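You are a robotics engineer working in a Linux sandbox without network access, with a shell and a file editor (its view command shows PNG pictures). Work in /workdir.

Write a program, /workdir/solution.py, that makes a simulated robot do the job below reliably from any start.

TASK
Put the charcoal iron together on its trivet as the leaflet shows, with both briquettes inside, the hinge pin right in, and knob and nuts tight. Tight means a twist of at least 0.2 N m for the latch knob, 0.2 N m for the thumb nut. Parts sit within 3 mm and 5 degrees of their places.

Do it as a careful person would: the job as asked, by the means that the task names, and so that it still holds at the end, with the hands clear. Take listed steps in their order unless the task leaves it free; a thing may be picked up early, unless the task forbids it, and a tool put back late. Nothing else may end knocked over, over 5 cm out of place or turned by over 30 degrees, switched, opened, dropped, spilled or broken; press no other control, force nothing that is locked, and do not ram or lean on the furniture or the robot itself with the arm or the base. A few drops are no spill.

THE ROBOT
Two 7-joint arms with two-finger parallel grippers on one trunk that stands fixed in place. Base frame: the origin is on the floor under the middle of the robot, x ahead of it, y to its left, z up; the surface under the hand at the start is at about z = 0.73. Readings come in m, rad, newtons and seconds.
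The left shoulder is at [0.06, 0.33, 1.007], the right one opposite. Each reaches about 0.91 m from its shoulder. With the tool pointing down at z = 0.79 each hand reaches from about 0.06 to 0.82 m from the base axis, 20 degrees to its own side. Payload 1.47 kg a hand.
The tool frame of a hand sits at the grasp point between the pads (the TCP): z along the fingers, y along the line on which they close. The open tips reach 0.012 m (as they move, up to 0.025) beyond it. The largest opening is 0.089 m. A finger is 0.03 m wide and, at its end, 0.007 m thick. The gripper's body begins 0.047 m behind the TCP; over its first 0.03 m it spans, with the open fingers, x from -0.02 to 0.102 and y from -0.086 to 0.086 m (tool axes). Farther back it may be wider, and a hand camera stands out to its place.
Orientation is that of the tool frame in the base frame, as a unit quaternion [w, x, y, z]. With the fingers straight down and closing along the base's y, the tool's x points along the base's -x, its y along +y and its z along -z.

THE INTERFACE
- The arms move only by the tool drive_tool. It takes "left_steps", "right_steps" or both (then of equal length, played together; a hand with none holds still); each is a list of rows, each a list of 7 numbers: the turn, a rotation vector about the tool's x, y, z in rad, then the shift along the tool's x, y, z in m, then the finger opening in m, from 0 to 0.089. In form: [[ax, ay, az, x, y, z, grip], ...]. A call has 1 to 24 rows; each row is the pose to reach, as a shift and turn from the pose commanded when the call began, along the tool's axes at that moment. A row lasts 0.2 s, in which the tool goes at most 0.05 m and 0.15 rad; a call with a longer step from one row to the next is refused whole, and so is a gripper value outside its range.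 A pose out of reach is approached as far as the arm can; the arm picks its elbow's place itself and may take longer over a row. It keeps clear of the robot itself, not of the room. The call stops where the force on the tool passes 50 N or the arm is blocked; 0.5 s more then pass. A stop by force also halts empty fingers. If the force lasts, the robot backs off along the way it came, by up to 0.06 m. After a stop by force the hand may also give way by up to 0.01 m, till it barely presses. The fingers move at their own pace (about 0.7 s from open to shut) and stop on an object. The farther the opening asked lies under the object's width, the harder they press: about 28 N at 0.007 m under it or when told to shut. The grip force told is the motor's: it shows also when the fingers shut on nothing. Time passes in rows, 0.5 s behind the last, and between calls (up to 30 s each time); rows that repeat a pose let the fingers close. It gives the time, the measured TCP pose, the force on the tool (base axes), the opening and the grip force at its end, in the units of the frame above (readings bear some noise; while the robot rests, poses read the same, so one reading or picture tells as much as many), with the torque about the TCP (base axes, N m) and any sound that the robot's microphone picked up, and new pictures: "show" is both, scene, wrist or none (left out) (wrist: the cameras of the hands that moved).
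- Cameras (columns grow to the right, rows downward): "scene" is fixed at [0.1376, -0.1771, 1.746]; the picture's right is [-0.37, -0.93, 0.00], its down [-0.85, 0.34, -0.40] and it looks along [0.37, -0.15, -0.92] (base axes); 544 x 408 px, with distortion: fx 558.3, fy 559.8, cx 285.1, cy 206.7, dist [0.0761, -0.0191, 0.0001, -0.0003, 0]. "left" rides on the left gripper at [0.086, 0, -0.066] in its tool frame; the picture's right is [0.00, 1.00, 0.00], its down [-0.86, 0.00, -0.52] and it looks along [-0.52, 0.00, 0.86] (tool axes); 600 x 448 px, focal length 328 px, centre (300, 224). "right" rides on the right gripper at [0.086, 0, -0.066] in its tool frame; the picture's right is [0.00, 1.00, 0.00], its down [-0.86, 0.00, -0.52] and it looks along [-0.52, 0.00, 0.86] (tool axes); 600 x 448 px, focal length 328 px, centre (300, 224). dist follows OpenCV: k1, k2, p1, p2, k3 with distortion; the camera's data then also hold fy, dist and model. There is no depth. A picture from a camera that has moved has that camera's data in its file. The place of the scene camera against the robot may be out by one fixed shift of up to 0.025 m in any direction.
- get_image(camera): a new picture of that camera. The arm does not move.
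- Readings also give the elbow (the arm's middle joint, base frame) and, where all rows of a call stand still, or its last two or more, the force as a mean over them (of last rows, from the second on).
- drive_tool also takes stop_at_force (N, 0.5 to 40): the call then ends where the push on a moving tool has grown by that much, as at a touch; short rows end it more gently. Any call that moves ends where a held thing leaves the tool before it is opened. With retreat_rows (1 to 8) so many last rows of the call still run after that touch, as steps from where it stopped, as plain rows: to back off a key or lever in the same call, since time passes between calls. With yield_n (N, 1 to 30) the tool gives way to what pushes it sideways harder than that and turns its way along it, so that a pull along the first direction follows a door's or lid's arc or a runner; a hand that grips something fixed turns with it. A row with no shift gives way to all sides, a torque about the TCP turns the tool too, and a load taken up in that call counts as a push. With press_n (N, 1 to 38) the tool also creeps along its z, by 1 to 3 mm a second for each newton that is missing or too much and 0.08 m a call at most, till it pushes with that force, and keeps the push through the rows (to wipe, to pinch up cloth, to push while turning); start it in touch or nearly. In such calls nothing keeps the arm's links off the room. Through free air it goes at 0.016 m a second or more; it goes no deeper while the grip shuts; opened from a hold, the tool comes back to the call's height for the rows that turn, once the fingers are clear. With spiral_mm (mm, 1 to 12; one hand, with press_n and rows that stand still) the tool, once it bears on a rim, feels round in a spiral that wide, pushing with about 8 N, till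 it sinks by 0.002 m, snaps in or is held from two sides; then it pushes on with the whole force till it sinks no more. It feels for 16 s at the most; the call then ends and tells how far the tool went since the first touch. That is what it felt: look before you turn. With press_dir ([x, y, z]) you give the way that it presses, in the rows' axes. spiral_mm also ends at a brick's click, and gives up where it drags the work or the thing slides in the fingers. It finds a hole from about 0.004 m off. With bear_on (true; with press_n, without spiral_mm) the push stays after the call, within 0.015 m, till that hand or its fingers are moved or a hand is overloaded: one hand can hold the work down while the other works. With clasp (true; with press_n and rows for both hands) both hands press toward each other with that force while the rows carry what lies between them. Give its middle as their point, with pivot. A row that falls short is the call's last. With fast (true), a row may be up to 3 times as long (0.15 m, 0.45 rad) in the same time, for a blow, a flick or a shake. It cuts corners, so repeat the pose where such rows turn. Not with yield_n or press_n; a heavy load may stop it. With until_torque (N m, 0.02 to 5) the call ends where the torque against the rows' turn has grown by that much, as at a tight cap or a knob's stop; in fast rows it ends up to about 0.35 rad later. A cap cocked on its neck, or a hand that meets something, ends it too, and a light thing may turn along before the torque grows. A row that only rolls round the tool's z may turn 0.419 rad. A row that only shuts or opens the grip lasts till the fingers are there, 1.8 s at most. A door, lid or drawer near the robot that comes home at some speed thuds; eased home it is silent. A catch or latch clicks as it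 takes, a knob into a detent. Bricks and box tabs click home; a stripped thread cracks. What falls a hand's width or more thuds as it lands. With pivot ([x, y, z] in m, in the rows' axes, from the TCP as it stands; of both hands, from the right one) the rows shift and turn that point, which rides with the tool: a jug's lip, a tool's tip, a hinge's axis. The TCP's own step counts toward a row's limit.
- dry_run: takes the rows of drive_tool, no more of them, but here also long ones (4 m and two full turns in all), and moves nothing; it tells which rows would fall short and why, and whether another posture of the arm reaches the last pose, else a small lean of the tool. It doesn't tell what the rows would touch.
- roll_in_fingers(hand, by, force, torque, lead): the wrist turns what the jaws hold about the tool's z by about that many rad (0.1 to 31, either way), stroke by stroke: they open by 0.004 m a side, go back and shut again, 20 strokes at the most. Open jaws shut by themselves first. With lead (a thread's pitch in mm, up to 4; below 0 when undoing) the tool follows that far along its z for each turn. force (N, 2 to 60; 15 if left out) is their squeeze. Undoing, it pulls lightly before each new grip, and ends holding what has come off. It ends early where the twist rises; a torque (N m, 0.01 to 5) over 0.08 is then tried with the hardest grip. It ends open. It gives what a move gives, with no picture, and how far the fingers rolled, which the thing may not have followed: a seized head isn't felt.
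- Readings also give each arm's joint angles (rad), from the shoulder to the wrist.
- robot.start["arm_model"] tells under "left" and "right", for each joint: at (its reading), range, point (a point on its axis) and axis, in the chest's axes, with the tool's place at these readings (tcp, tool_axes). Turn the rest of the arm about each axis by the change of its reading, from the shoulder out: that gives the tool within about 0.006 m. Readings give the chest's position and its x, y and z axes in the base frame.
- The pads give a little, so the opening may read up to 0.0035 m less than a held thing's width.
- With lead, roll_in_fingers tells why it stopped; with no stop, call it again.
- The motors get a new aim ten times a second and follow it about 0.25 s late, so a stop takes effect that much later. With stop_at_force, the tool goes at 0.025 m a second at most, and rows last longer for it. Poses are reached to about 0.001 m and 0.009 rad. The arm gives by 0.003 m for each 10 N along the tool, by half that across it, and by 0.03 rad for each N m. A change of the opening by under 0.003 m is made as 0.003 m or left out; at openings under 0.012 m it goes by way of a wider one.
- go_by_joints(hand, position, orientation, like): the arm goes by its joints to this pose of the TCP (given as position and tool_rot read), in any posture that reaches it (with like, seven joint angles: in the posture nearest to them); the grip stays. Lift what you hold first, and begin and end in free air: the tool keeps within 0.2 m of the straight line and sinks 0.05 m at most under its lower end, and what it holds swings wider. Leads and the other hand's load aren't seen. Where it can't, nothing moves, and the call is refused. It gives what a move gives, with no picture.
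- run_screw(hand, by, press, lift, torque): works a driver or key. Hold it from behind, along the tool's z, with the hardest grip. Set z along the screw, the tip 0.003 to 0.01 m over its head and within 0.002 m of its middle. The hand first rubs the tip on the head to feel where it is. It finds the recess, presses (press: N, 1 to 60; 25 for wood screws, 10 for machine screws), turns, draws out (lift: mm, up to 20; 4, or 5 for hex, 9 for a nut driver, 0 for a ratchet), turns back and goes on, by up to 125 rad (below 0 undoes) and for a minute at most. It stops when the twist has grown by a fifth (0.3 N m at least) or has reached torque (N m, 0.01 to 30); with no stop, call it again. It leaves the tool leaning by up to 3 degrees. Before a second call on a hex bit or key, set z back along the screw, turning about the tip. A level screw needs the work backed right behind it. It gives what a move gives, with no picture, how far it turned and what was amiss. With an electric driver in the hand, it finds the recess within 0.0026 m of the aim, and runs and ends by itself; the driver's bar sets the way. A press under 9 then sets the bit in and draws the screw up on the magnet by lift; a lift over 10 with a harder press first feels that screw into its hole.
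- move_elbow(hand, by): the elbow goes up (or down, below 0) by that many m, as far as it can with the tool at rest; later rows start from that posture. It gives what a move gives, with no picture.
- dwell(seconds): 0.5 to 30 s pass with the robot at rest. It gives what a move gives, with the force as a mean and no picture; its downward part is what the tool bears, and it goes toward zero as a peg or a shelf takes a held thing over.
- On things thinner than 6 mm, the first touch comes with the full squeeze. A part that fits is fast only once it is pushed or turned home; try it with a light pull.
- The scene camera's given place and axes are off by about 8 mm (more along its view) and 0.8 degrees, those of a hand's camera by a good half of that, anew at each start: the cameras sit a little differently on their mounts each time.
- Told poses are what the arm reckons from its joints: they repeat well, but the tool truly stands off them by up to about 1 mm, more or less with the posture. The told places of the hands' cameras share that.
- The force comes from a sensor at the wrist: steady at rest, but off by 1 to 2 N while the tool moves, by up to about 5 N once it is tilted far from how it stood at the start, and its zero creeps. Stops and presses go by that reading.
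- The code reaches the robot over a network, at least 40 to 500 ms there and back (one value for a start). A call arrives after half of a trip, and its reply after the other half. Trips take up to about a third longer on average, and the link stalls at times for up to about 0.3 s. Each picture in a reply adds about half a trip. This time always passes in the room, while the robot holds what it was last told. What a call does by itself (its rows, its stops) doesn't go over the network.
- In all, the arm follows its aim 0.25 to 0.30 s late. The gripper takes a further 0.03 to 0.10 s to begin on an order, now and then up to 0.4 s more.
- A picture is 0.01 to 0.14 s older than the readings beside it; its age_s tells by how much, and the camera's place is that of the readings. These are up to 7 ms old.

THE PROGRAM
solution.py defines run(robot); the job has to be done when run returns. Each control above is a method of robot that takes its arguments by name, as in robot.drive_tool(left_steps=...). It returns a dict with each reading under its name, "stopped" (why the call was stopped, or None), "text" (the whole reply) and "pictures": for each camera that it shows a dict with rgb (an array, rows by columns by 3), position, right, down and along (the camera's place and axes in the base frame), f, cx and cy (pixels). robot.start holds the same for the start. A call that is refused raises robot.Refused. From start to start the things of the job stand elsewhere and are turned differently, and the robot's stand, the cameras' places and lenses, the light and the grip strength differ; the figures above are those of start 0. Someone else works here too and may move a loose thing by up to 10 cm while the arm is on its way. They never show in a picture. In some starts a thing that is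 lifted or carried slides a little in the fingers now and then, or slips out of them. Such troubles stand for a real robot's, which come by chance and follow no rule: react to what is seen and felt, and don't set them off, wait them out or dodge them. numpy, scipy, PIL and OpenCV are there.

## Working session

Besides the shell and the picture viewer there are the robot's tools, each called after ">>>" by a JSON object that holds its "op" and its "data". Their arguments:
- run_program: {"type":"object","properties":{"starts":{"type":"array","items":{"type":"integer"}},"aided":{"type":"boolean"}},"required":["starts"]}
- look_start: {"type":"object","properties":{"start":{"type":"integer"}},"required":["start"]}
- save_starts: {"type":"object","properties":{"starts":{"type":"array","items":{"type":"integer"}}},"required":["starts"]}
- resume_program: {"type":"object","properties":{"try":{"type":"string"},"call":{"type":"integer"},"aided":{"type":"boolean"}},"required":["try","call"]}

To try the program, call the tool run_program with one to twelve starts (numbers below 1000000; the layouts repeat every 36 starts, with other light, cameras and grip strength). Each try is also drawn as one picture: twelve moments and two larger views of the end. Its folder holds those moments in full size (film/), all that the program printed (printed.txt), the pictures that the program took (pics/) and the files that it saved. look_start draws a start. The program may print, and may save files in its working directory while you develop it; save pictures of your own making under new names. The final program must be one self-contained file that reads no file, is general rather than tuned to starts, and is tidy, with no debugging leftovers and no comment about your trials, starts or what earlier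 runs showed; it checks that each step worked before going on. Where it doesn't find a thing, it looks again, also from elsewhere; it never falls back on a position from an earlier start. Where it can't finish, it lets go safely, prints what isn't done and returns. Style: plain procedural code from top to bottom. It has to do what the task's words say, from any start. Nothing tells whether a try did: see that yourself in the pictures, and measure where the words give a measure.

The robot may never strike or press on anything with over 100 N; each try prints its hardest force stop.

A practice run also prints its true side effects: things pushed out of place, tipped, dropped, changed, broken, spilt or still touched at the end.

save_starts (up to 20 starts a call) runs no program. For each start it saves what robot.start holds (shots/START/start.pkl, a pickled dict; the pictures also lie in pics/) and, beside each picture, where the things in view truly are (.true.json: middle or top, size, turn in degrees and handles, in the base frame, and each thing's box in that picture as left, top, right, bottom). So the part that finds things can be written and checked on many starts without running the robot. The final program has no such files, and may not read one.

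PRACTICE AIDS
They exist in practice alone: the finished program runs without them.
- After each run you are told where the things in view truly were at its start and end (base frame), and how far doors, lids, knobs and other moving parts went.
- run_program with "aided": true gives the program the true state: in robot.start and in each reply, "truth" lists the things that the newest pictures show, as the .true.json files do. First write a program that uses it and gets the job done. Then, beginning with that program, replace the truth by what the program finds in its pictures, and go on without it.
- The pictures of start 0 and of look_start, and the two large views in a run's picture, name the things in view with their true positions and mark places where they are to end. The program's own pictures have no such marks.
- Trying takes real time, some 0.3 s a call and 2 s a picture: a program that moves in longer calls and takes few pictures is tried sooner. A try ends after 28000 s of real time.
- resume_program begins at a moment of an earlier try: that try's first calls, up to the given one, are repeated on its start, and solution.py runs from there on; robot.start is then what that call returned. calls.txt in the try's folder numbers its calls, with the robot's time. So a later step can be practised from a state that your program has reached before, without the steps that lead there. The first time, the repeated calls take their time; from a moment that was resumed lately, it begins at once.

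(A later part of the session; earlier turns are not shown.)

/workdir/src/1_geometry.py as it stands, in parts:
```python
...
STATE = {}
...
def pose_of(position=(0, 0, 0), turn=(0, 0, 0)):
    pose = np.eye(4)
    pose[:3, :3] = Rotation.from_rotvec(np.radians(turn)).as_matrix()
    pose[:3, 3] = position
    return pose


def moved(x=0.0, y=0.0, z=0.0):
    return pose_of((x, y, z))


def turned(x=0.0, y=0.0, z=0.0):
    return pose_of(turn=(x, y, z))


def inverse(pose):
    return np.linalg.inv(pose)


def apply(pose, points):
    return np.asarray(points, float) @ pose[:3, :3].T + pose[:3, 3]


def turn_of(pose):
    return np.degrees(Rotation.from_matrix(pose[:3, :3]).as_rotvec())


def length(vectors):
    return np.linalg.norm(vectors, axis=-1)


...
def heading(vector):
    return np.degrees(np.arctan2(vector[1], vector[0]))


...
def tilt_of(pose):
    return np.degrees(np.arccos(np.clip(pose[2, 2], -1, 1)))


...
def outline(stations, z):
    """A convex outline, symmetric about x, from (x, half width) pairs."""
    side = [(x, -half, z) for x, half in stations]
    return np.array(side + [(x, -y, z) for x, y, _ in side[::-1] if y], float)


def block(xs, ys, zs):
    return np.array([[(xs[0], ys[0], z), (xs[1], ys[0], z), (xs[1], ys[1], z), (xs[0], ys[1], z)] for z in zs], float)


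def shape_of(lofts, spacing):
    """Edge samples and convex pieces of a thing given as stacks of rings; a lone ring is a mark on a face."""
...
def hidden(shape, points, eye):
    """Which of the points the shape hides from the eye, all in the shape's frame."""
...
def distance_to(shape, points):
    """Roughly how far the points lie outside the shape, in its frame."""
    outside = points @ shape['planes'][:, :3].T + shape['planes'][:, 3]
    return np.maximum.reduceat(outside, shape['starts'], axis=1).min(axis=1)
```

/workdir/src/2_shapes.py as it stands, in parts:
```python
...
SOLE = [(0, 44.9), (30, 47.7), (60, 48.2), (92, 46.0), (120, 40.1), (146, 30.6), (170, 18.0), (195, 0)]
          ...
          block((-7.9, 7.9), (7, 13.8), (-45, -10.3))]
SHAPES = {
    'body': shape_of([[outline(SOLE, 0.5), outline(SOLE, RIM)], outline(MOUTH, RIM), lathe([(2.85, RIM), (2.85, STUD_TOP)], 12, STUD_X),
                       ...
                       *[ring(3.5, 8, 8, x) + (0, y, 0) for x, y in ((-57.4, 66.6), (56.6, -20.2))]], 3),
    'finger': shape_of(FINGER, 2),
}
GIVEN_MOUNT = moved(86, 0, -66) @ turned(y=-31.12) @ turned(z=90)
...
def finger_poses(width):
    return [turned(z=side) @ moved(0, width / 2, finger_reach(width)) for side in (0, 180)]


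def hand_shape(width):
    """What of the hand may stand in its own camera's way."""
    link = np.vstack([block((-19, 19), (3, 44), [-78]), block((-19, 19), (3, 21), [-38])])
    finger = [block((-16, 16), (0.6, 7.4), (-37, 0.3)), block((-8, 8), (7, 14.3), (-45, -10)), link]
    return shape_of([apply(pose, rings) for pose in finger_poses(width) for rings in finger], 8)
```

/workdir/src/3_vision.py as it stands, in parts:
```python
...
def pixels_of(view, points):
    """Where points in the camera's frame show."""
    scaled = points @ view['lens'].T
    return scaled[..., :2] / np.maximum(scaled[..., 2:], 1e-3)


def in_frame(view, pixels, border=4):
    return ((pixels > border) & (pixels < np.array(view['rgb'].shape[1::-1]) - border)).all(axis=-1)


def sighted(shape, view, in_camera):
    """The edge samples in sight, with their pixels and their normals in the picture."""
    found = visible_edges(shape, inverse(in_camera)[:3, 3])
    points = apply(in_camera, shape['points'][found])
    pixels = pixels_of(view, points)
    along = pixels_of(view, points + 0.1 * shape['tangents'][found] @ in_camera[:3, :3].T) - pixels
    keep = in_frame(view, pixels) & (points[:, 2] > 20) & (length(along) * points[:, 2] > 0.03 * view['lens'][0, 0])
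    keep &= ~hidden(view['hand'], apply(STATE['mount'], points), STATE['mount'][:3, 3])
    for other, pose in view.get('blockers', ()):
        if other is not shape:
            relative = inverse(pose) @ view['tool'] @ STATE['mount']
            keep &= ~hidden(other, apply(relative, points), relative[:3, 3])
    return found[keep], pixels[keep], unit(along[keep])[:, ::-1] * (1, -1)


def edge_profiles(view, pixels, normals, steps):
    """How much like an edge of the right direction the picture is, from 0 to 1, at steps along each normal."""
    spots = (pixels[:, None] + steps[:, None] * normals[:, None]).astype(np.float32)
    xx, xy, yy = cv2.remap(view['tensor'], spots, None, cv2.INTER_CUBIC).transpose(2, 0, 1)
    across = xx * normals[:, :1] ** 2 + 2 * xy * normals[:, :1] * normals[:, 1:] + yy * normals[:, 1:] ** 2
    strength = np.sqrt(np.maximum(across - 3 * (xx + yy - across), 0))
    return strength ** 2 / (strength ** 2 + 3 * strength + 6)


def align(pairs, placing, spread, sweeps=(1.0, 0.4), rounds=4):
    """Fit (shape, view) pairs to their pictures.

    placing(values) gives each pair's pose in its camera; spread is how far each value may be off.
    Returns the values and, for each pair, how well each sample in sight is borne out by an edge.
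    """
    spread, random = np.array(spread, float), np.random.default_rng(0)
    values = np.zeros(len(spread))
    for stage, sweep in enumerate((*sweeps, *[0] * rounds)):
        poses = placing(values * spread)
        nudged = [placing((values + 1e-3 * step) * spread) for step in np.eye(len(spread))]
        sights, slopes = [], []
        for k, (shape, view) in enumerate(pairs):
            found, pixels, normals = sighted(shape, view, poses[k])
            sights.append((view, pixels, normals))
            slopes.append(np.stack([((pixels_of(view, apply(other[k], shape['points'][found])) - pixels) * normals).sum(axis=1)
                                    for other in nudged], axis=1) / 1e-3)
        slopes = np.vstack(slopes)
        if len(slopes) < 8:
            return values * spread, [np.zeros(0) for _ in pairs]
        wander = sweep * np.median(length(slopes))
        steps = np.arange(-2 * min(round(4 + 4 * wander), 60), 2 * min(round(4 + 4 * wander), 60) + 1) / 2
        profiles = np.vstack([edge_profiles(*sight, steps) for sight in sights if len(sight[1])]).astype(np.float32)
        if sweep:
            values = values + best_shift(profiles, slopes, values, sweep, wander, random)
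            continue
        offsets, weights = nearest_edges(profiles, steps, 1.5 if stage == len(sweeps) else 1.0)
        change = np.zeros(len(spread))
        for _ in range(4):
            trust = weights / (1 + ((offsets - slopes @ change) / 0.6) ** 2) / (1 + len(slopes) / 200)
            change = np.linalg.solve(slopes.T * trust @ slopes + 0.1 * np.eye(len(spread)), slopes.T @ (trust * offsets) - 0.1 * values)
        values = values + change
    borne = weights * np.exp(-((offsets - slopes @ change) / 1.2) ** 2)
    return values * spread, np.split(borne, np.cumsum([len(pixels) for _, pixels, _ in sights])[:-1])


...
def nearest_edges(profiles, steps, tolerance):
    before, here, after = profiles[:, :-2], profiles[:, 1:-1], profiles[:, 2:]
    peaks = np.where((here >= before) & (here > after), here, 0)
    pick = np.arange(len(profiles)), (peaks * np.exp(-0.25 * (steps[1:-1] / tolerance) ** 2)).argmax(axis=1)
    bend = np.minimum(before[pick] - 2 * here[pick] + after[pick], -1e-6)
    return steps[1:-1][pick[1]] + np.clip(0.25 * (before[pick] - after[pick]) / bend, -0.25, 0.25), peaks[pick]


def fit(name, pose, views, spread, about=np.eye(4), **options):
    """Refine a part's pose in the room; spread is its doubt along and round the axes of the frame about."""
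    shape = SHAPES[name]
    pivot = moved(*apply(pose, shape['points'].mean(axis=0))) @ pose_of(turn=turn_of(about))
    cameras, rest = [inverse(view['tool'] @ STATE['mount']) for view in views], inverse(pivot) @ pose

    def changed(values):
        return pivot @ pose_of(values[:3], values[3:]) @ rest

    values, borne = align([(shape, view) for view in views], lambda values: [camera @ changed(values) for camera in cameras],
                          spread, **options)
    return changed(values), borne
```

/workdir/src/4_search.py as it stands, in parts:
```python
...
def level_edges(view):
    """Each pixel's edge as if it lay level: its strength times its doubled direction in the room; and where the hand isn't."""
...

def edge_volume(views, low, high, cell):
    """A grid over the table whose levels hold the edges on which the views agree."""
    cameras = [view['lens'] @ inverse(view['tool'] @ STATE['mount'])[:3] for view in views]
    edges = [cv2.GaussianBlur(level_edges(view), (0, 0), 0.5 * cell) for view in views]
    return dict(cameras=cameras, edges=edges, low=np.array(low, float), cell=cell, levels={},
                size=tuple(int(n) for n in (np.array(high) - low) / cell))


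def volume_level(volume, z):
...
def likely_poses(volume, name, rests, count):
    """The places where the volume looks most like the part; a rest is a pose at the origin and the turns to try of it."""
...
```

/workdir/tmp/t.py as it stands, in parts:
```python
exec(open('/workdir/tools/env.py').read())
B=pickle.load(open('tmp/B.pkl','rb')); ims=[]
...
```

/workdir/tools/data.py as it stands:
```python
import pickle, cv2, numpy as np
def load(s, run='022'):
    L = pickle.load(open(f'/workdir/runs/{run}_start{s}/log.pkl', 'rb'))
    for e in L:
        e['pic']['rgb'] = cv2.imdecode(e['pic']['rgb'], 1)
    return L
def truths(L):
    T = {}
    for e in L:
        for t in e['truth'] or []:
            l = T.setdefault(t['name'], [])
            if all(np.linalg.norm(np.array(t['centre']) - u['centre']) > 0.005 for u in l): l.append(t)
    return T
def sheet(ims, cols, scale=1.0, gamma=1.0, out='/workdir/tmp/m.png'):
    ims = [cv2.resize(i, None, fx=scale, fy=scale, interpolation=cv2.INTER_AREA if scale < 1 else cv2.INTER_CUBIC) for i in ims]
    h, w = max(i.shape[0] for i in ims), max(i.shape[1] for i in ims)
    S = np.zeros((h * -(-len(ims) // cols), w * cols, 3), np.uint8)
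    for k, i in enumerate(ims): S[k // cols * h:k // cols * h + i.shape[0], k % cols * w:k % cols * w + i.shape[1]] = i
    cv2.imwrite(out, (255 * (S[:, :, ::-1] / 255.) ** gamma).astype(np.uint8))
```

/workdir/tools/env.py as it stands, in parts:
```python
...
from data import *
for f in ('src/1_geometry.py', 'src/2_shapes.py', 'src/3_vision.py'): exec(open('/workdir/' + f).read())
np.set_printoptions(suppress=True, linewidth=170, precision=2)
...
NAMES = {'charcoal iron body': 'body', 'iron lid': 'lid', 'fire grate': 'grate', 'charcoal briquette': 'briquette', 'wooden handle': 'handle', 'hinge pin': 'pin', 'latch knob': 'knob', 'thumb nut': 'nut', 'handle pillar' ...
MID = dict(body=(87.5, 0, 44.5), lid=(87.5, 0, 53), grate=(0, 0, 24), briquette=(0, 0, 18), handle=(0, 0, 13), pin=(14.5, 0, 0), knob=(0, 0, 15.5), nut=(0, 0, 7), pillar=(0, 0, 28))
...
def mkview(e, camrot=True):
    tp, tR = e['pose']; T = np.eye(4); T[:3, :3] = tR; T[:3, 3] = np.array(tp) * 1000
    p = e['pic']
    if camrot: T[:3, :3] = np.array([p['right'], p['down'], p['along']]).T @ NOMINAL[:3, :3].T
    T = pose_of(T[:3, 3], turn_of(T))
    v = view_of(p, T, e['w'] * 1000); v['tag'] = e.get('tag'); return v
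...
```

View /workdir/tmp/m.png

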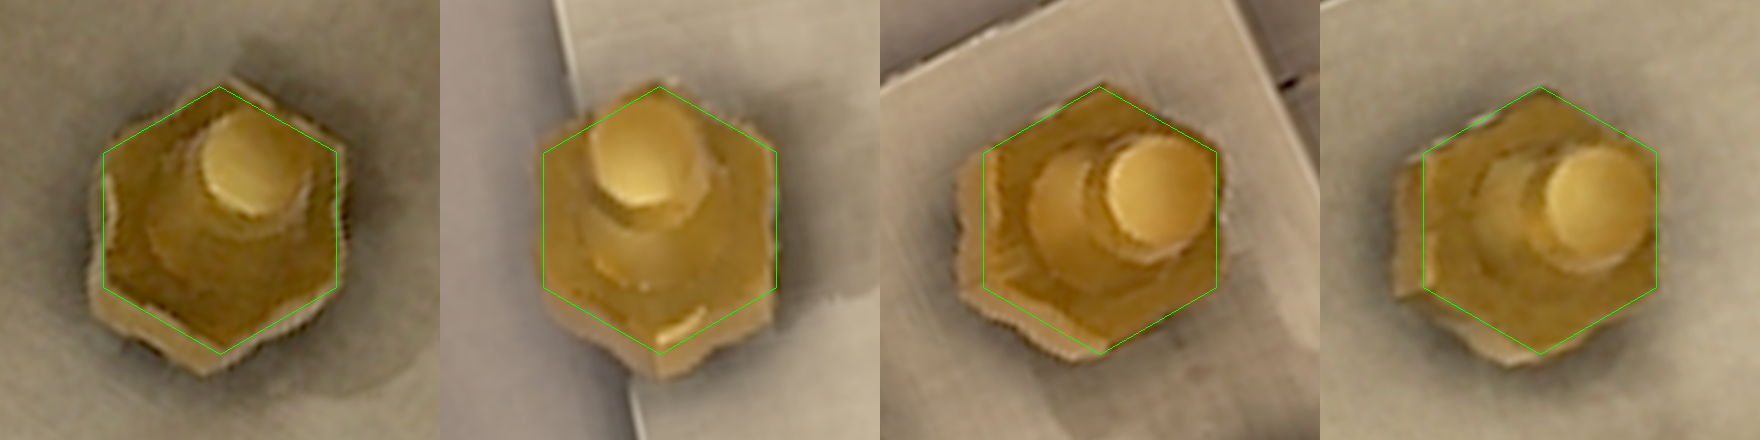

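```bash
cd /workdir && python3 - <<'E'
s=open('src/3_vision.py').read()
s=s.replace("""    placing(values) gives each pair's pose in its camera; spread is how far each value may be off.
    Returns the values and, for each pair, how well each sample in sight is borne out by an edge.
""","""    placing(values) gives each pair's pose in its camera; spread is how far each value may be off.
""")
s=s.replace("""            return values * spread, [np.zeros(0) for _ in pairs]""","""            break""")
s=s.replace("""    borne = weights * np.exp(-((offsets - slopes @ change) / 1.2) ** 2)
    return values * spread, np.split(borne, np.cumsum([len(pixels) for _, pixels, _ in sights])[:-1])""","""    return values * spread""")
s=s.replace("""        steps = np.arange(-2 * min(round(4 + 4 * wander), 60), 2 * min(round(4 + 4 * wander), 60) + 1) / 2""","""        span = min(round(4 + 4 * wander), 60)
        steps = np.arange(-2 * span, 2 * span + 1) / 2""")
i=s.index('def fit(name')
s=s[:i]+'''def in_camera(view, pose):
    return inverse(view['tool'] @ STATE['mount']) @ pose


def fit(name, pose, views, spread, about=np.eye(4), **options):
    """Refine a part's pose in the room; spread is its doubt along and round the axes of the frame about."""
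    pivot = moved(*middle_of(name, pose)) @ pose_of(turn=turn_of(about))
    cameras, rest = [in_camera(view, pivot) for view in views], inverse(pivot) @ pose
    values = align([(SHAPES[name], view) for view in views],
                   lambda values: cameras @ pose_of(values[:3], values[3:]) @ rest, spread, **options)
    return pivot @ pose_of(values[:3], values[3:]) @ rest


def support(name, pose, views):
    """How well the pictures bear out a part's edges, its worse half counting double; about 0.7 for a part that is there."""
    total, count = np.zeros((2, len(SHAPES[name]['points'])))
    steps = np.arange(-8, 9) / 2
    for view in views:
        found, pixels, normals = sighted(SHAPES[name], view, in_camera(view, pose))
        if len(found):
            offsets, weights = nearest_edges(edge_profiles(view, pixels, normals, steps), steps, 1.0)
            total[found] += weights * np.exp(-offsets ** 2)
            count[found] += 1
    if count.sum() < 20:
        return 0.0
    borne = np.sort(np.repeat(total / np.maximum(count, 1), count.astype(int)))
    return borne.mean() + borne[:len(borne) // 2].mean()


def colour_suits(name, pose, views):
    """Whether brass parts look yellow against the table and the others don't, and cast ones look dark."""
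    corners, seen = SHAPES[name]['corners'][0], []
    for view in views:
        points = apply(in_camera(view, pose), (corners + corners.mean(axis=0)) / 2)
        pixels = pixels_of(view, points)
        keep = in_frame(view, pixels) & ~hidden(view['hand'], apply(STATE['mount'], points), STATE['mount'][:3, 3])
        seen += [view['rgb'][row, column] for column, row in pixels[keep].astype(int)]
    if not seen:
        return False
    _, green, blue = np.log((np.array(seen) + 5.0) / (STATE['table colour'] + 5)).T
    dark = name not in ('pillar', 'briquette') or np.median(green) < -0.2
    return dark and (np.median(green - blue) > 0.55) == (name in ('knob', 'pin'))


def calibrate_mount(views):
    """Find where the camera truly sits on the hand, from how the fingers show at several openings."""
    fingers = [(dict(view, hand=hand_shape(view['width'], [LINK])), pose) for view in views for pose in finger_poses(view['width'])]
    poses = np.array([pose for _, pose in fingers])
    values = align([(SHAPES['finger'], view) for view, _ in fingers],
                   lambda values: inverse(GIVEN_MOUNT @ pose_of(values[:3], values[3:])) @ poses,
                   (3, 3, 4, 0.3, 0.3, 0.3), sweeps=(1, 0.4, 0.15), rounds=6)
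    STATE['mount'] = GIVEN_MOUNT @ pose_of(values[:3], values[3:])
'''
s=s.replace("def sighted(shape, view, in_camera):","def sighted(shape, view, pose):")
a,b=s.index('def sighted'),s.index('def edge_profiles')
s=s[:a]+s[a:b].replace('in_camera','pose').replace('The edge samples in sight, with','The edge samples in sight of a shape posed in the camera\'s frame, with').replace('their pixels and their normals in the picture','their pixels and normals')+s[b:]
open('src/3_vision.py','w').write(s)

s=open('src/2_shapes.py').read()
i=s.index('def hand_shape')
s=s[:i]+'''def hand_shape(width, pieces=(*PAD, LINK)):
    """What of the hand may stand in its own camera's way."""
    return shape_of([apply(pose, rings) for pose in finger_poses(width) for rings in pieces], 8)


def middle_of(name, pose):
    return apply(pose, SHAPES[name]['points'].mean(axis=0))
'''
s=s.replace("SHAPES = {","""PAD = [block((-16, 16), (0.6, 7.4), (-37, 0.3)), block((-8, 8), (7, 14.3), (-45, -10))]
LINK = np.vstack([block((-19, 19), (3, 44), [-78]), block((-19, 19), (3, 21), [-38])])
SHAPES = {""")
s=s.replace("""    'finger': shape""","""    'trivet': shape_of([[outline([(1.16 * x - 12, half + 9) for x, half in SOLE], z) for z in (-17, 4)]], 6),
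    'finger': shape""")
open('src/2_shapes.py','w').write(s)
E
cat > src/6_finding.py <<'E'


# ------------------------------------------------------------------ finding the parts

# For each kind: how many there are, the turn after which it looks the same, and the tilts in which it may also lie.
KINDS = {
    'body': (1, 360, []),
    'board': (1, 360, []),
    'lid': (1, 360, []),
    'grate': (1, 360, []),
    'handle': (1, 180, [(90, 0, 0)]),
    'briquette': (2, 60, [(0, 90, 0)]),
    'pillar': (2, 1, [(0, 90, 0)]),
    'knob': (1, 60, [(0, 25, 0), (0, 90, 0)]),
    'pin': (1, 360, [(0, -90, 0)]),
    'nut': (2, 1, [(0, 25, 0), (0, 50, 0), (0, 90, 0)]),
}
TRIVET_TOP, BOARD_TOP, FOUND = 17.0, 8.0, 0.48


def thing_named(name):
    return next(thing for thing in STATE['things'] if thing['name'] == name)


def radius_of(name):
    return length(SHAPES[name]['points'] - middle_of(name, np.eye(4))).max()


def floors_for(name):
    return [STATE['table'] + rise for rise in ([TRIVET_TOP] if name == 'body' else [0] if radius_of(name) > 75 else [0, BOARD_TOP])]


def resting(name, tilt, floor):
    """The pose of a part that lies so tilted on a floor, with its middle over the origin."""
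    points = apply(turned(*tilt), SHAPES[name]['points'])
    return moved(*-points.mean(axis=0)[:2], floor - min(points[:, 2].min(), 0)) @ turned(*tilt)


def refined(name, pose, views, doubt=1.5):
    """Fit a part freely; one that stands about level on a floor is then fitted as standing just so."""
    views = [view for view in views if in_frame(view, pixels_of(view, middle_of(name, in_camera(view, pose))), -30)]
    if not views:
        return pose, 0.0
    sway = min(120 / radius_of(name), 6)
    pose = fit(name, pose, views, (doubt, doubt, 2, sway, sway, 1.5 * doubt + sway))
    foot = resting(name, (0, 0, 0), 0)[2, 3]
    floor = min(floors_for(name), key=lambda z: abs(z + foot - pose[2, 3]))
    if tilt_of(pose) < sway and abs(floor + foot - pose[2, 3]) < 3:
        level = moved(*middle_of(name, pose)[:2]) @ turned(z=heading(pose[:3, 0])) @ resting(name, (0, 0, 0), floor)
        pose = fit(name, level, views, (0.7, 0.7, 0.2, 0.01, 0.01, 0.5 * sway), sweeps=(0.5,))
    return pose, support(name, pose, views) * (1.0 if colour_suits(name, pose, views) else 0.5)


def candidates(name, views, volumes, floors):
    count, period, tilts = KINDS[name]
    volume = volumes[int(radius_of(name) > 50)]
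    step = np.degrees(2 * volume['cell'] / radius_of(name))
    found = []
    for choice, turns, handicap in (([(0, 0, 0)], np.arange(0, period, step), 0.0), (tilts, np.arange(0, 360, step), 0.05)):
        rests = [(resting(name, tilt, floor), turns) for tilt in choice for floor in floors]
        for _, pose in likely_poses(volume, name, rests, count + 4) if rests else []:
            pose, score = refined(name, pose, views)
            found.append(dict(name=name, pose=pose, score=score - handicap))
    return found


def overlap(one, other):
    """Whether two things would fill the same room."""
    points = apply(inverse(other['pose']) @ one['pose'], SHAPES[one['name']]['points'])
    return (distance_to(SHAPES[other['name']], (2 * points + points.mean(axis=0)) / 3) < 0).mean() > 0.2


def adopt(found):
    """Add the best of the things found to those known, as far as they are lacking and there is room for them."""
    for thing in sorted(found, key=lambda thing: -thing['score']):
        others = [other for other in STATE['things'] if not other.get('lost')]
        lacking = sum(other['name'] == thing['name'] for other in others) < KINDS[thing['name']][0]
        if lacking and thing['score'] > FOUND and not any(overlap(thing, other) or overlap(other, thing) for other in others):
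            STATE['things'].append(thing)


def volumes_for(views, low, high):
    edges = [level_edges(view) for view in views]
    return [edge_volume(views, edges, low, high, cell) for cell in (1.5, 3.0)]


def table_height(volume):
    """The level on which the views agree best."""
    heights = np.arange(690, 771, 2)
    return heights[np.argmax([sum((part ** 2).sum() for part in volume_level(volume, z)) for z in heights])]


def table_side(volume, beyond):
    """The y of the table's right edge: the first long line along x past the things on it."""
    lines = -volume_level(volume, STATE['table'])[0][100:-100, 100:-100].mean(axis=1)
    ys = volume['low'][1] + volume['cell'] * np.arange(len(lines))
    peaks = (lines > np.roll(lines, 1)) & (lines >= np.roll(lines, -1)) & (lines > 0.6 * lines[ys < beyond].max()) & (ys < beyond)
    return ys[peaks].max()


def take_stock(views):
    """Learn the camera, the table and what lies on it from pictures taken all over it."""
    calibrate_mount(views)
    STATE['table colour'] = np.median(np.vstack([view['rgb'][:280:4, ::4].reshape(-1, 3) for view in views]), axis=0)
    volumes = volumes_for(views, (180, -760), (880, 200))
    STATE['table'] = table_height(volumes[1])
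    adopt([thing for name in KINDS for thing in candidates(name, views, volumes, floors_for(name))])
    if not any(thing['name'] == 'body' for thing in STATE['things']):
        return
    feet = [fit(thing['name'], thing['pose'], views, (0.5, 0.5, 2, 0.01, 0.01, 0.3))[2, 3]
            for thing in STATE['things'] if tilt_of(thing['pose']) < 1 and thing['name'] != 'pin']
    STATE['table'] = np.median([z for z in feet if abs(z - STATE['table']) < 4] or STATE['table'])
    STATE['things'].append(dict(name='trivet', pose=thing_named('body')['pose']))
    spots = np.vstack([apply(thing['pose'], SHAPES[thing['name']]['points']) for thing in STATE['things']])
    STATE['area'] = cv2.convexHull(np.float32(spots[:, :2]))
    STATE['side'] = table_side(volumes[0], min(middle_of(thing['name'], thing['pose'])[1] for thing in STATE['things']) - 8)
E
python3 - <<'E'
s=open('/workdir/src/4_search.py').read()
s=s.replace("def edge_volume(views, low, high, cell):","def edge_volume(views, edges, low, high, cell):").replace("edges = [cv2.GaussianBlur(level_edges(view), (0, 0), 0.5 * cell) for view in views]","edges = [cv2.GaussianBlur(image, (0, 0), 0.5 * cell) for image in edges]")
open('/workdir/src/4_search.py','w').write(s)
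s=open('/workdir/tools/env.py').read()
s=s.replace("for f in ('src/1_geometry.py', 'src/2_shapes.py', 'src/3_vision.py'): exec(open('/workdir/' + f).read())","import glob\nfor f in sorted(glob.glob('/workdir/src/*.py')): exec(compile(open(f).read(), f, 'exec'))")
open('/workdir/tools/env.py','w').write(s)
E
cat > tools/stock.py <<'E'
exec(open('/workdir/tools/env.py').read())
for s in map(int,sys.argv[1:]):
    L=load(s); T=truths(L); STATE.update(mount=GIVEN_MOUNT,things=[]); V=[mkview(e,0) for e in L[:12]]
    t0=time.process_time(); take_stock(V); out=[]
    for t in STATE['things']:
        n=t['name']
        if n not in MID: continue
        tr=[u for k,ts in T.items() if NAMES.get(k)==n for u in ts]
        u=min(tr,key=lambda u:length(np.array(u['centre'])*1000-apply(t['pose'],MID[n]))); d=length(np.array(u['centre'])*1000-apply(t['pose'],MID[n]))
        out.append(f"{n[:3]} {t['score']:.2f}"+(f"!{d:.0f}" if d>2.5 else '')+(f"/t{tilt_of(t['pose']):.0f}({u['tilt']})" if tilt_of(t['pose'])>0.5 or (u['tilt'] and n!='pin') else ''))
    print(s,len(STATE['things']),f"tab {STATE['table']:.1f} side {STATE['side']-T['charcoal iron body'][0]['centre'][1]*1000:.0f} {time.process_time()-t0:.0f}s",' '.join(out),flush=True)
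    pickle.dump({k:STATE[k] for k in ('things','table','side','area','mount','table colour')},open(f'/workdir/tmp/stock{s}.pkl','wb'))
E
export OMP_NUM_THREADS=1 OPENBLAS_NUM_THREADS=1; (python3 tools/stock.py 0 1 2 3 4 5 > tmp/o1 2>&1 & python3 tools/stock.py 6 7 8 9 10 11 > tmp/o2 2>&1; wait); cat tmp/o1 tmp/o2
```

```text
0 13 tab 738.0 side -356 25s gra 1.02 nut 1.00/t3(0) bri 0.98 bri 0.97 nut 0.93/t3(0) pil 0.83 han 0.81 lid 0.67 pin 0.63 kno 0.53/t3(0) bod 0.48/t1(0)
1 14 tab 731.1 side -360 25s gra 1.10 bod 1.06 bri 1.03 pil 0.98 han 0.97/t1(0) pil 0.97 bri 0.97/t1(0) nut 0.90/t2(0) kno 0.85/t1(0) nut 0.82!4 pin 0.80/t1(90) lid 0.65
2 13 tab 737.6 side -356 24s bri 1.09 gra 1.08 bri 1.08 bod 1.05 pil 0.91 han 0.91 nut 0.89/t4(0) nut 0.81 kno 0.80/t3(0) pin 0.67 lid 0.65
3 14 tab 734.0 side -358 24s gra 1.21 bod 1.21 bri 1.12/t1(0) bri 1.09/t1(0) pil 1.04 han 1.04/t2(0) pil 1.03 nut 0.97/t2(0) kno 0.92/t4(0) pin 0.88/t2(90) nut 0.83/t3(0) lid 0.75
4 14 tab 737.6 side -354 25s bod 1.18 bri 1.17/t1(0) gra 1.16 bri 1.09 pil 1.08 pil 1.07 han 1.05 nut 0.94 nut 0.93/t1(0) pin 0.81!3 lid 0.76 kno 0.70/t6(9)
5 14 tab 736.3 side -358 24s pil 1.23 bod 1.15 pil 1.13 gra 1.12 bri 1.07 han 1.06 bri 1.06 nut 0.92/t6(0) pin 0.85!4 kno 0.82!3 nut 0.78!3 lid 0.77
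6 13 tab 736.4 side -356 24s gra 1.18 bod 1.16 pil 1.14 han 1.08/t1(0) bri 1.03 bri 1.02/t1(0) lid 0.83 pin 0.82!3 nut 0.80/t6(0) kno 0.78 nut 0.63!339/t93(49)
7 14 tab 737.3 side -356 24s gra 1.19 bod 1.12 pil 1.09 bri 1.09 bri 1.08 pil 1.03 han 0.99/t2(0) pin 0.85!3 kno 0.72 lid 0.71 nut 0.69 nut 0.68/t12(0)
8 14 tab 736.7 side -356 23s gra 1.12 bod 1.09 pil 1.07 bri 1.03 bri 1.02 nut 1.01/t1(0) pil 0.99 han 0.95/t2(0) nut 0.93/t16(14) kno 0.75 pin 0.73!3 lid 0.69
9 13 tab 737.8 side -358 24s gra 1.06 bri 0.99 bri 0.99/t1(0) bod 0.96 han 0.91/t83(0) pil 0.87 nut 0.78 nut 0.77 lid 0.67 pin 0.65!3 kno 0.57/t3(0)
10 13 tab 736.0 side -356 24s nut 1.37/t2(0) bri 1.10 gra 1.09 bri 1.02 bod 0.99 pil 0.90 han 0.84/t2(0) pin 0.76!4 lid 0.74 nut 0.73!4 kno 0.53!3
11 14 tab 736.8 side -360 23s pil 0.92!3 bri 0.90!3 bri 0.87!3 gra 0.81!3/t1(0) pil 0.81 bod 0.77/t1(0) nut 0.70!3/t6(0) han 0.67!3/t4(0) kno 0.64/t3(0) nut 0.64!3/t7(0) lid 0.58/t1(0) pin 0.57!3
```

```bash
cd /workdir && python3 - <<'E'
s=open('src/6_finding.py').read()
a,b=s.index('def refined'),s.index('def candidates')
s=s[:a]+'''def refined(name, pose, views, doubt=1.5):
    """Fit a part freely and as standing level on a floor; the level fit holds unless the free one is clearly better."""
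    views = [view for view in views if in_frame(view, pixels_of(view, middle_of(name, in_camera(view, pose))), -30)]
    if not views:
        return pose, 0.0
    sway = min(120 / radius_of(name), 6)
    pose = fit(name, pose, views, (doubt, doubt, 2, sway, sway, 1.5 * doubt + sway))
    score = support(name, pose, views)
    middle = middle_of(name, pose)
    level = min((moved(*middle[:2]) @ turned(z=heading(pose[:3, 0])) @ resting(name, (0, 0, 0), floor) for floor in floors_for(name)),
                key=lambda level: abs(middle_of(name, level)[2] - middle[2]))
    if tilt_of(pose) < 3 * sway and abs(middle_of(name, level)[2] - middle[2]) < 4:
        level = fit(name, level, views, (0.7, 0.7, 0.2, 0.01, 0.01, 0.5 * sway), sweeps=(0.7,))
        if support(name, level, views) > 0.85 * score:
            pose = level
    return pose, score * (1.0 if colour_suits(name, pose, views) else 0.5)


'''+s[b:]
a,b=s.index('def table_height'),s.index('def table_side')
s=s[:a]+s[b:]
a,b=s.index("    STATE['table'] = table_height"),s.index("    STATE['things'].append(dict(name='trivet'")
s=s[:a]+'''    STATE['table'] = TABLE_ABOUT
    body = max(candidates('body', views, volumes, TABLE_ABOUT + TRIVET_TOP + np.arange(-16, 17, 8)), key=lambda thing: thing['score'])
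    if body['score'] < FOUND:
        return
    STATE['table'] = fit('body', body['pose'], views, (0.5, 0.5, 2, 0.01, 0.01, 0.3))[2, 3] - TRIVET_TOP
    adopt([thing for name in KINDS for thing in candidates(name, views, volumes, floors_for(name))])
'''+s[b:]
s=s.replace("TRIVET_TOP, BOARD_TOP, FOUND = 17.0, 8.0, 0.48","TABLE_ABOUT, TRIVET_TOP, BOARD_TOP, FOUND = 730.0, 17.0, 8.0, 0.48")
open('src/6_finding.py','w').write(s)
E
cat > tools/st.sh <<'E'
export OMP_NUM_THREADS=1 OPENBLAS_NUM_THREADS=1; (python3 tools/stock.py 0 1 2 3 4 5 > tmp/o1 2>&1 & python3 tools/stock.py 6 7 8 9 10 11 > tmp/o2 2>&1; wait); cat tmp/o1 tmp/o2
E
sh tools/st.sh
cat > tmp/t.py <<'E'
exec(open('/workdir/tools/env.py').read())
ims=[]
for s,c in ((6,(458,-506,742)),(8,(463,-430,740))):
    L=load(s); STATE.update(pickle.load(open(f'tmp/stock{s}.pkl','rb'))); print([t for t in truths(L)['thumb nut']])
    k=0
    for e in L:
        v=mkview(e,0); px=pixels_of(v,apply(in_camera(v,np.eye(4)),c))
        if in_frame(v,px,30) and px[1]<290 and k<7: x,y=px.astype(int); ims.append(v['rgb'][y-30:y+30,x-30:x+30]); k+=1
sheet(ims,7,4,0.8)
E
python3 tmp/t.py
```

```text
0 14 tab 728.8 side -360 29s gra 1.02 nut 1.01 bod 1.00 bri 0.98 bri 0.97 nut 0.95 pil 0.86 han 0.80 pil 0.74 lid 0.65 pin 0.65 kno 0.60
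1 14 tab 729.3 side -360 27s gra 1.10 bod 1.06 bri 1.02 pil 0.98 bri 0.97 han 0.97 pil 0.97 nut 0.91 kno 0.86 nut 0.81/t14(0) pin 0.80 lid 0.65
2 14 tab 728.6 side -361 25s bri 1.09 gra 1.08 bri 1.08 bod 1.05 pil 0.99 pil 0.91 han 0.91 nut 0.89 nut 0.86 kno 0.80 pin 0.67 lid 0.65
3 14 tab 728.5 side -361 25s gra 1.21 bod 1.21 bri 1.12 bri 1.09 pil 1.05 han 1.03 pil 1.03 nut 0.97 kno 0.91 pin 0.89 nut 0.83 lid 0.75
4 14 tab 728.7 side -361 25s bri 1.18 gra 1.16 bod 1.15 bri 1.09 pil 1.09 pil 1.09 han 1.05 nut 0.97 nut 0.93 pin 0.84 lid 0.76 kno 0.70!3/t0(9)
5 14 tab 729.0 side -361 22s pil 1.24 bod 1.15 pil 1.13 gra 1.12 bri 1.07 han 1.06 bri 1.05 pin 0.96 nut 0.95 kno 0.93 nut 0.89 lid 0.77
6 14 tab 728.7 side -360 29s gra 1.18 bod 1.16 pil 1.12 han 1.08 pil 1.06 bri 1.03 bri 1.02 pin 0.82!3 kno 0.80 nut 0.80 lid 0.79 nut 0.58!333/t93(49)
7 14 tab 729.5 side -362 26s gra 1.19 bri 1.09 bod 1.08 pil 1.08 bri 1.08 pil 1.03 han 0.99 pin 0.89 kno 0.78 lid 0.71 nut 0.70 nut 0.67
8 14 tab 728.3 side -360 25s gra 1.11 bod 1.09 pil 1.08 bri 1.03 bri 1.02 nut 1.01 pil 0.99 han 0.95 nut 0.91/t15(14) kno 0.78 pin 0.73!3 lid 0.69
9 14 tab 728.3 side -362 24s gra 1.06 bri 0.99 bri 0.98 bod 0.96 han 0.94 pil 0.86 pil 0.82!3 nut 0.80 nut 0.80 lid 0.67 pin 0.66!3 kno 0.63/t6(0)
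10 14 tab 728.1 side -362 23s nut 1.37 bri 1.10 gra 1.09 bri 1.02 bod 0.99 pil 0.90 pil 0.85 han 0.84 pin 0.82 nut 0.76 lid 0.74 kno 0.66
11 14 tab 728.9 side -362 22s pil 0.95!3 bri 0.90!3 bri 0.88!3 pil 0.82 gra 0.81!3 bod 0.77 nut 0.70!3 han 0.67!3 kno 0.65 nut 0.64!3 pin 0.63!3 lid 0.56!3
[{'name': 'thumb nut', 'centre': [0.422, -0.434, 0.742], 'size': [0.027, 0.027, 0.014], 'yaw': -69.0, 'tilt': 49, 'foot_top_z': [0.725, 0.759]}, {'name': 'thumb nut', 'centre': [0.458, -0.506, 0.745], 'size': [0.027, 0.027, 0.014], 'yaw': 165.0, 'tilt': 0, 'foot_top_z': [0.738, 0.752]}]
[{'name': 'thumb nut', 'centre': [0.463, -0.43, 0.739], 'size': [0.027, 0.027, 0.014], 'yaw': -98.0, 'tilt': 14, 'foot_top_z': [0.728, 0.749]}, {'name': 'thumb nut', 'centre': [0.403, -0.47, 0.737], 'size': [0.027, 0.027, 0.014], 'yaw': 176.0, 'tilt': 0, 'foot_top_z': [0.73, 0.744]}]
```

View /workdir/tmp/m.png

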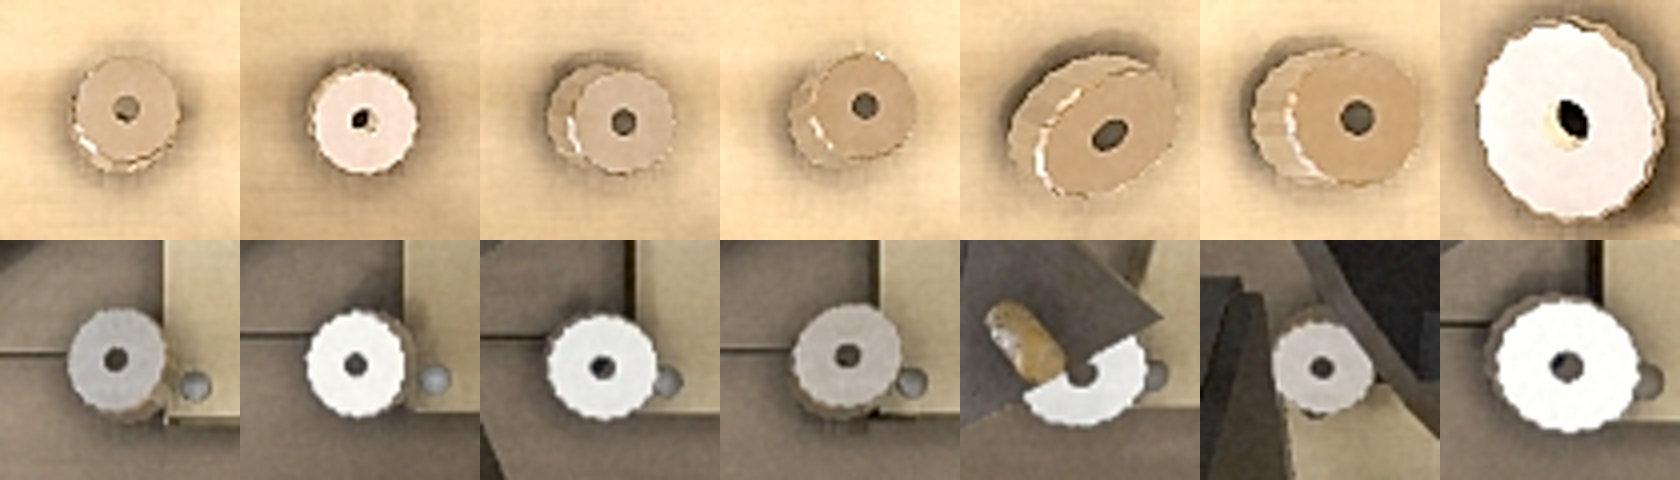

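```bash
cd /workdir && cat > tmp/t.py <<'E'
exec(open('/workdir/tools/env.py').read())
B=pickle.load(open('tmp/B.pkl','rb'))
for s in range(12):
    S=pickle.load(open(f'tmp/stock{s}.pkl','rb')); d=inverse(B[s]['mount'])@S['mount']; e=[]
    for t in S['things']:
        c=[apply(t['pose'],MID[o[0]])-apply(o[2],MID[o[0]]) for o in B[s]['objs'] if o[0]==t['name']]
        if c and min(map(length,c))<6: e.append(min(c,key=length))
    print(s,'mount vs bundle',d[:3,3],turn_of(d),'err',np.mean(e,0),np.std(e,0))
ims=[]
s,c=6,(422,-434,742)
L=load(s); STATE.update(pickle.load(open(f'tmp/stock{s}.pkl','rb')))
V=[mkview(e,0) for e in L[:12]]
for e in L:
    v=mkview(e,0); px=pixels_of(v,apply(in_camera(v,np.eye(4)),c))
    if in_frame(v,px,30) and px[1]<290 and len(ims)<7: x,y=px.astype(int); ims.append(v['rgb'][y-30:y+30,x-30:x+30])
sheet(ims,7,4,0.8)
vol=volumes_for(V,(180,-760),(880,200))
rests=[(resting('nut',t,f),np.arange(0,360,13)) for t in KINDS['nut'][2] for f in floors_for('nut')]
for sc,p in likely_poses(vol[0],'nut',rests,16):
    q,sc2=refined('nut',p,V); print(round(sc,2),middle_of('nut',p).round(),round(tilt_of(p)),round(sc2,2),round(tilt_of(q)))
E
python3 tmp/t.py
```

```text
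0 mount vs bundle [0.08 0.15 0.03] [ 0.11 -0.01  0.09] err [ 0.93  0.2  -1.01] [0.32 0.55 0.32]
1 mount vs bundle [0.05 0.08 0.05] [ 0.06 -0.02  0.03] err [ 1.09  0.67 -0.36] [0.36 0.66 0.74]
2 mount vs bundle [-0.32  0.27  0.05] [ 0.17  0.12 -0.12] err [ 1.05 -0.23 -1.06] [0.3  0.56 0.26]
3 mount vs bundle [-0.02  0.01 -0.14] [0.04 0.01 0.02] err [ 0.49  0.2  -1.12] [0.32 0.52 0.21]
4 mount vs bundle [-0.01  0.08 -0.14] [ 0.08 -0.01 -0.03] err [ 1.08  0.26 -1.1 ] [0.35 0.61 0.25]
5 mount vs bundle [0.15 0.12 0.13] [ 0.08 -0.07  0.04] err [ 0.83  0.83 -1.08] [0.35 0.71 0.38]
6 mount vs bundle [ 0.19  0.11 -0.02] [ 0.07 -0.07  0.07] err [ 1.01  0.92 -1.31] [0.42 0.77 0.46]
7 mount vs bundle [ 0.03  0.2  -0.07] [ 0.13 -0.02 -0.02] err [ 1.6  -0.22 -0.41] [0.24 0.72 0.28]
8 mount vs bundle [-0.06  0.21  0.17] [ 0.14  0.02 -0.02] err [ 0.73 -0.02 -1.41] [0.39 0.6  0.35]
9 mount vs bundle [-0.3   0.36 -0.04] [ 0.21  0.1  -0.15] err [ 1.65 -0.48 -1.34] [0.3  0.81 0.24]
10 mount vs bundle [-0.14  0.15  0.12] [ 0.12  0.06 -0.04] err [ 0.88  0.02 -1.57] [0.2  0.71 0.39]
11 mount vs bundle [-0.08  0.47 -0.12] [0.31 0.06 0.06] err [ 2.31 -0.74 -0.99] [0.39 0.74 0.29]
0.56 [514. 137. 747.] 25 0.36 0
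0.46 [432. -25. 742.] 90 0.57 87
0.45 [ 453. -103.  750.] 90 0.61 94
0.44 [472. -25. 742.] 90 0.58 78
0.44 [ 441. -108.  742.] 90 0.63 93
0.44 [ 460. -114.  750.] 90 0.58 92
0.43 [ 465. -102.  742.] 90 0.72 87
0.43 [454. -19. 742.] 90 0.59 93
0.43 [ 406. -536.  747.] 25 0.3 30
0.43 [430. -13. 742.] 90 0.72 101
0.42 [440. -96. 742.] 90 0.66 85
0.42 [471. -13. 742.] 90 0.51 100
0.41 [465.   6. 750.] 90 0.55 98
0.41 [441.  -7. 742.] 90 0.54 85
0.41 [456.  -7. 742.] 90 0.54 98
0.4 [452.   6. 750.] 90 0.67 99
```

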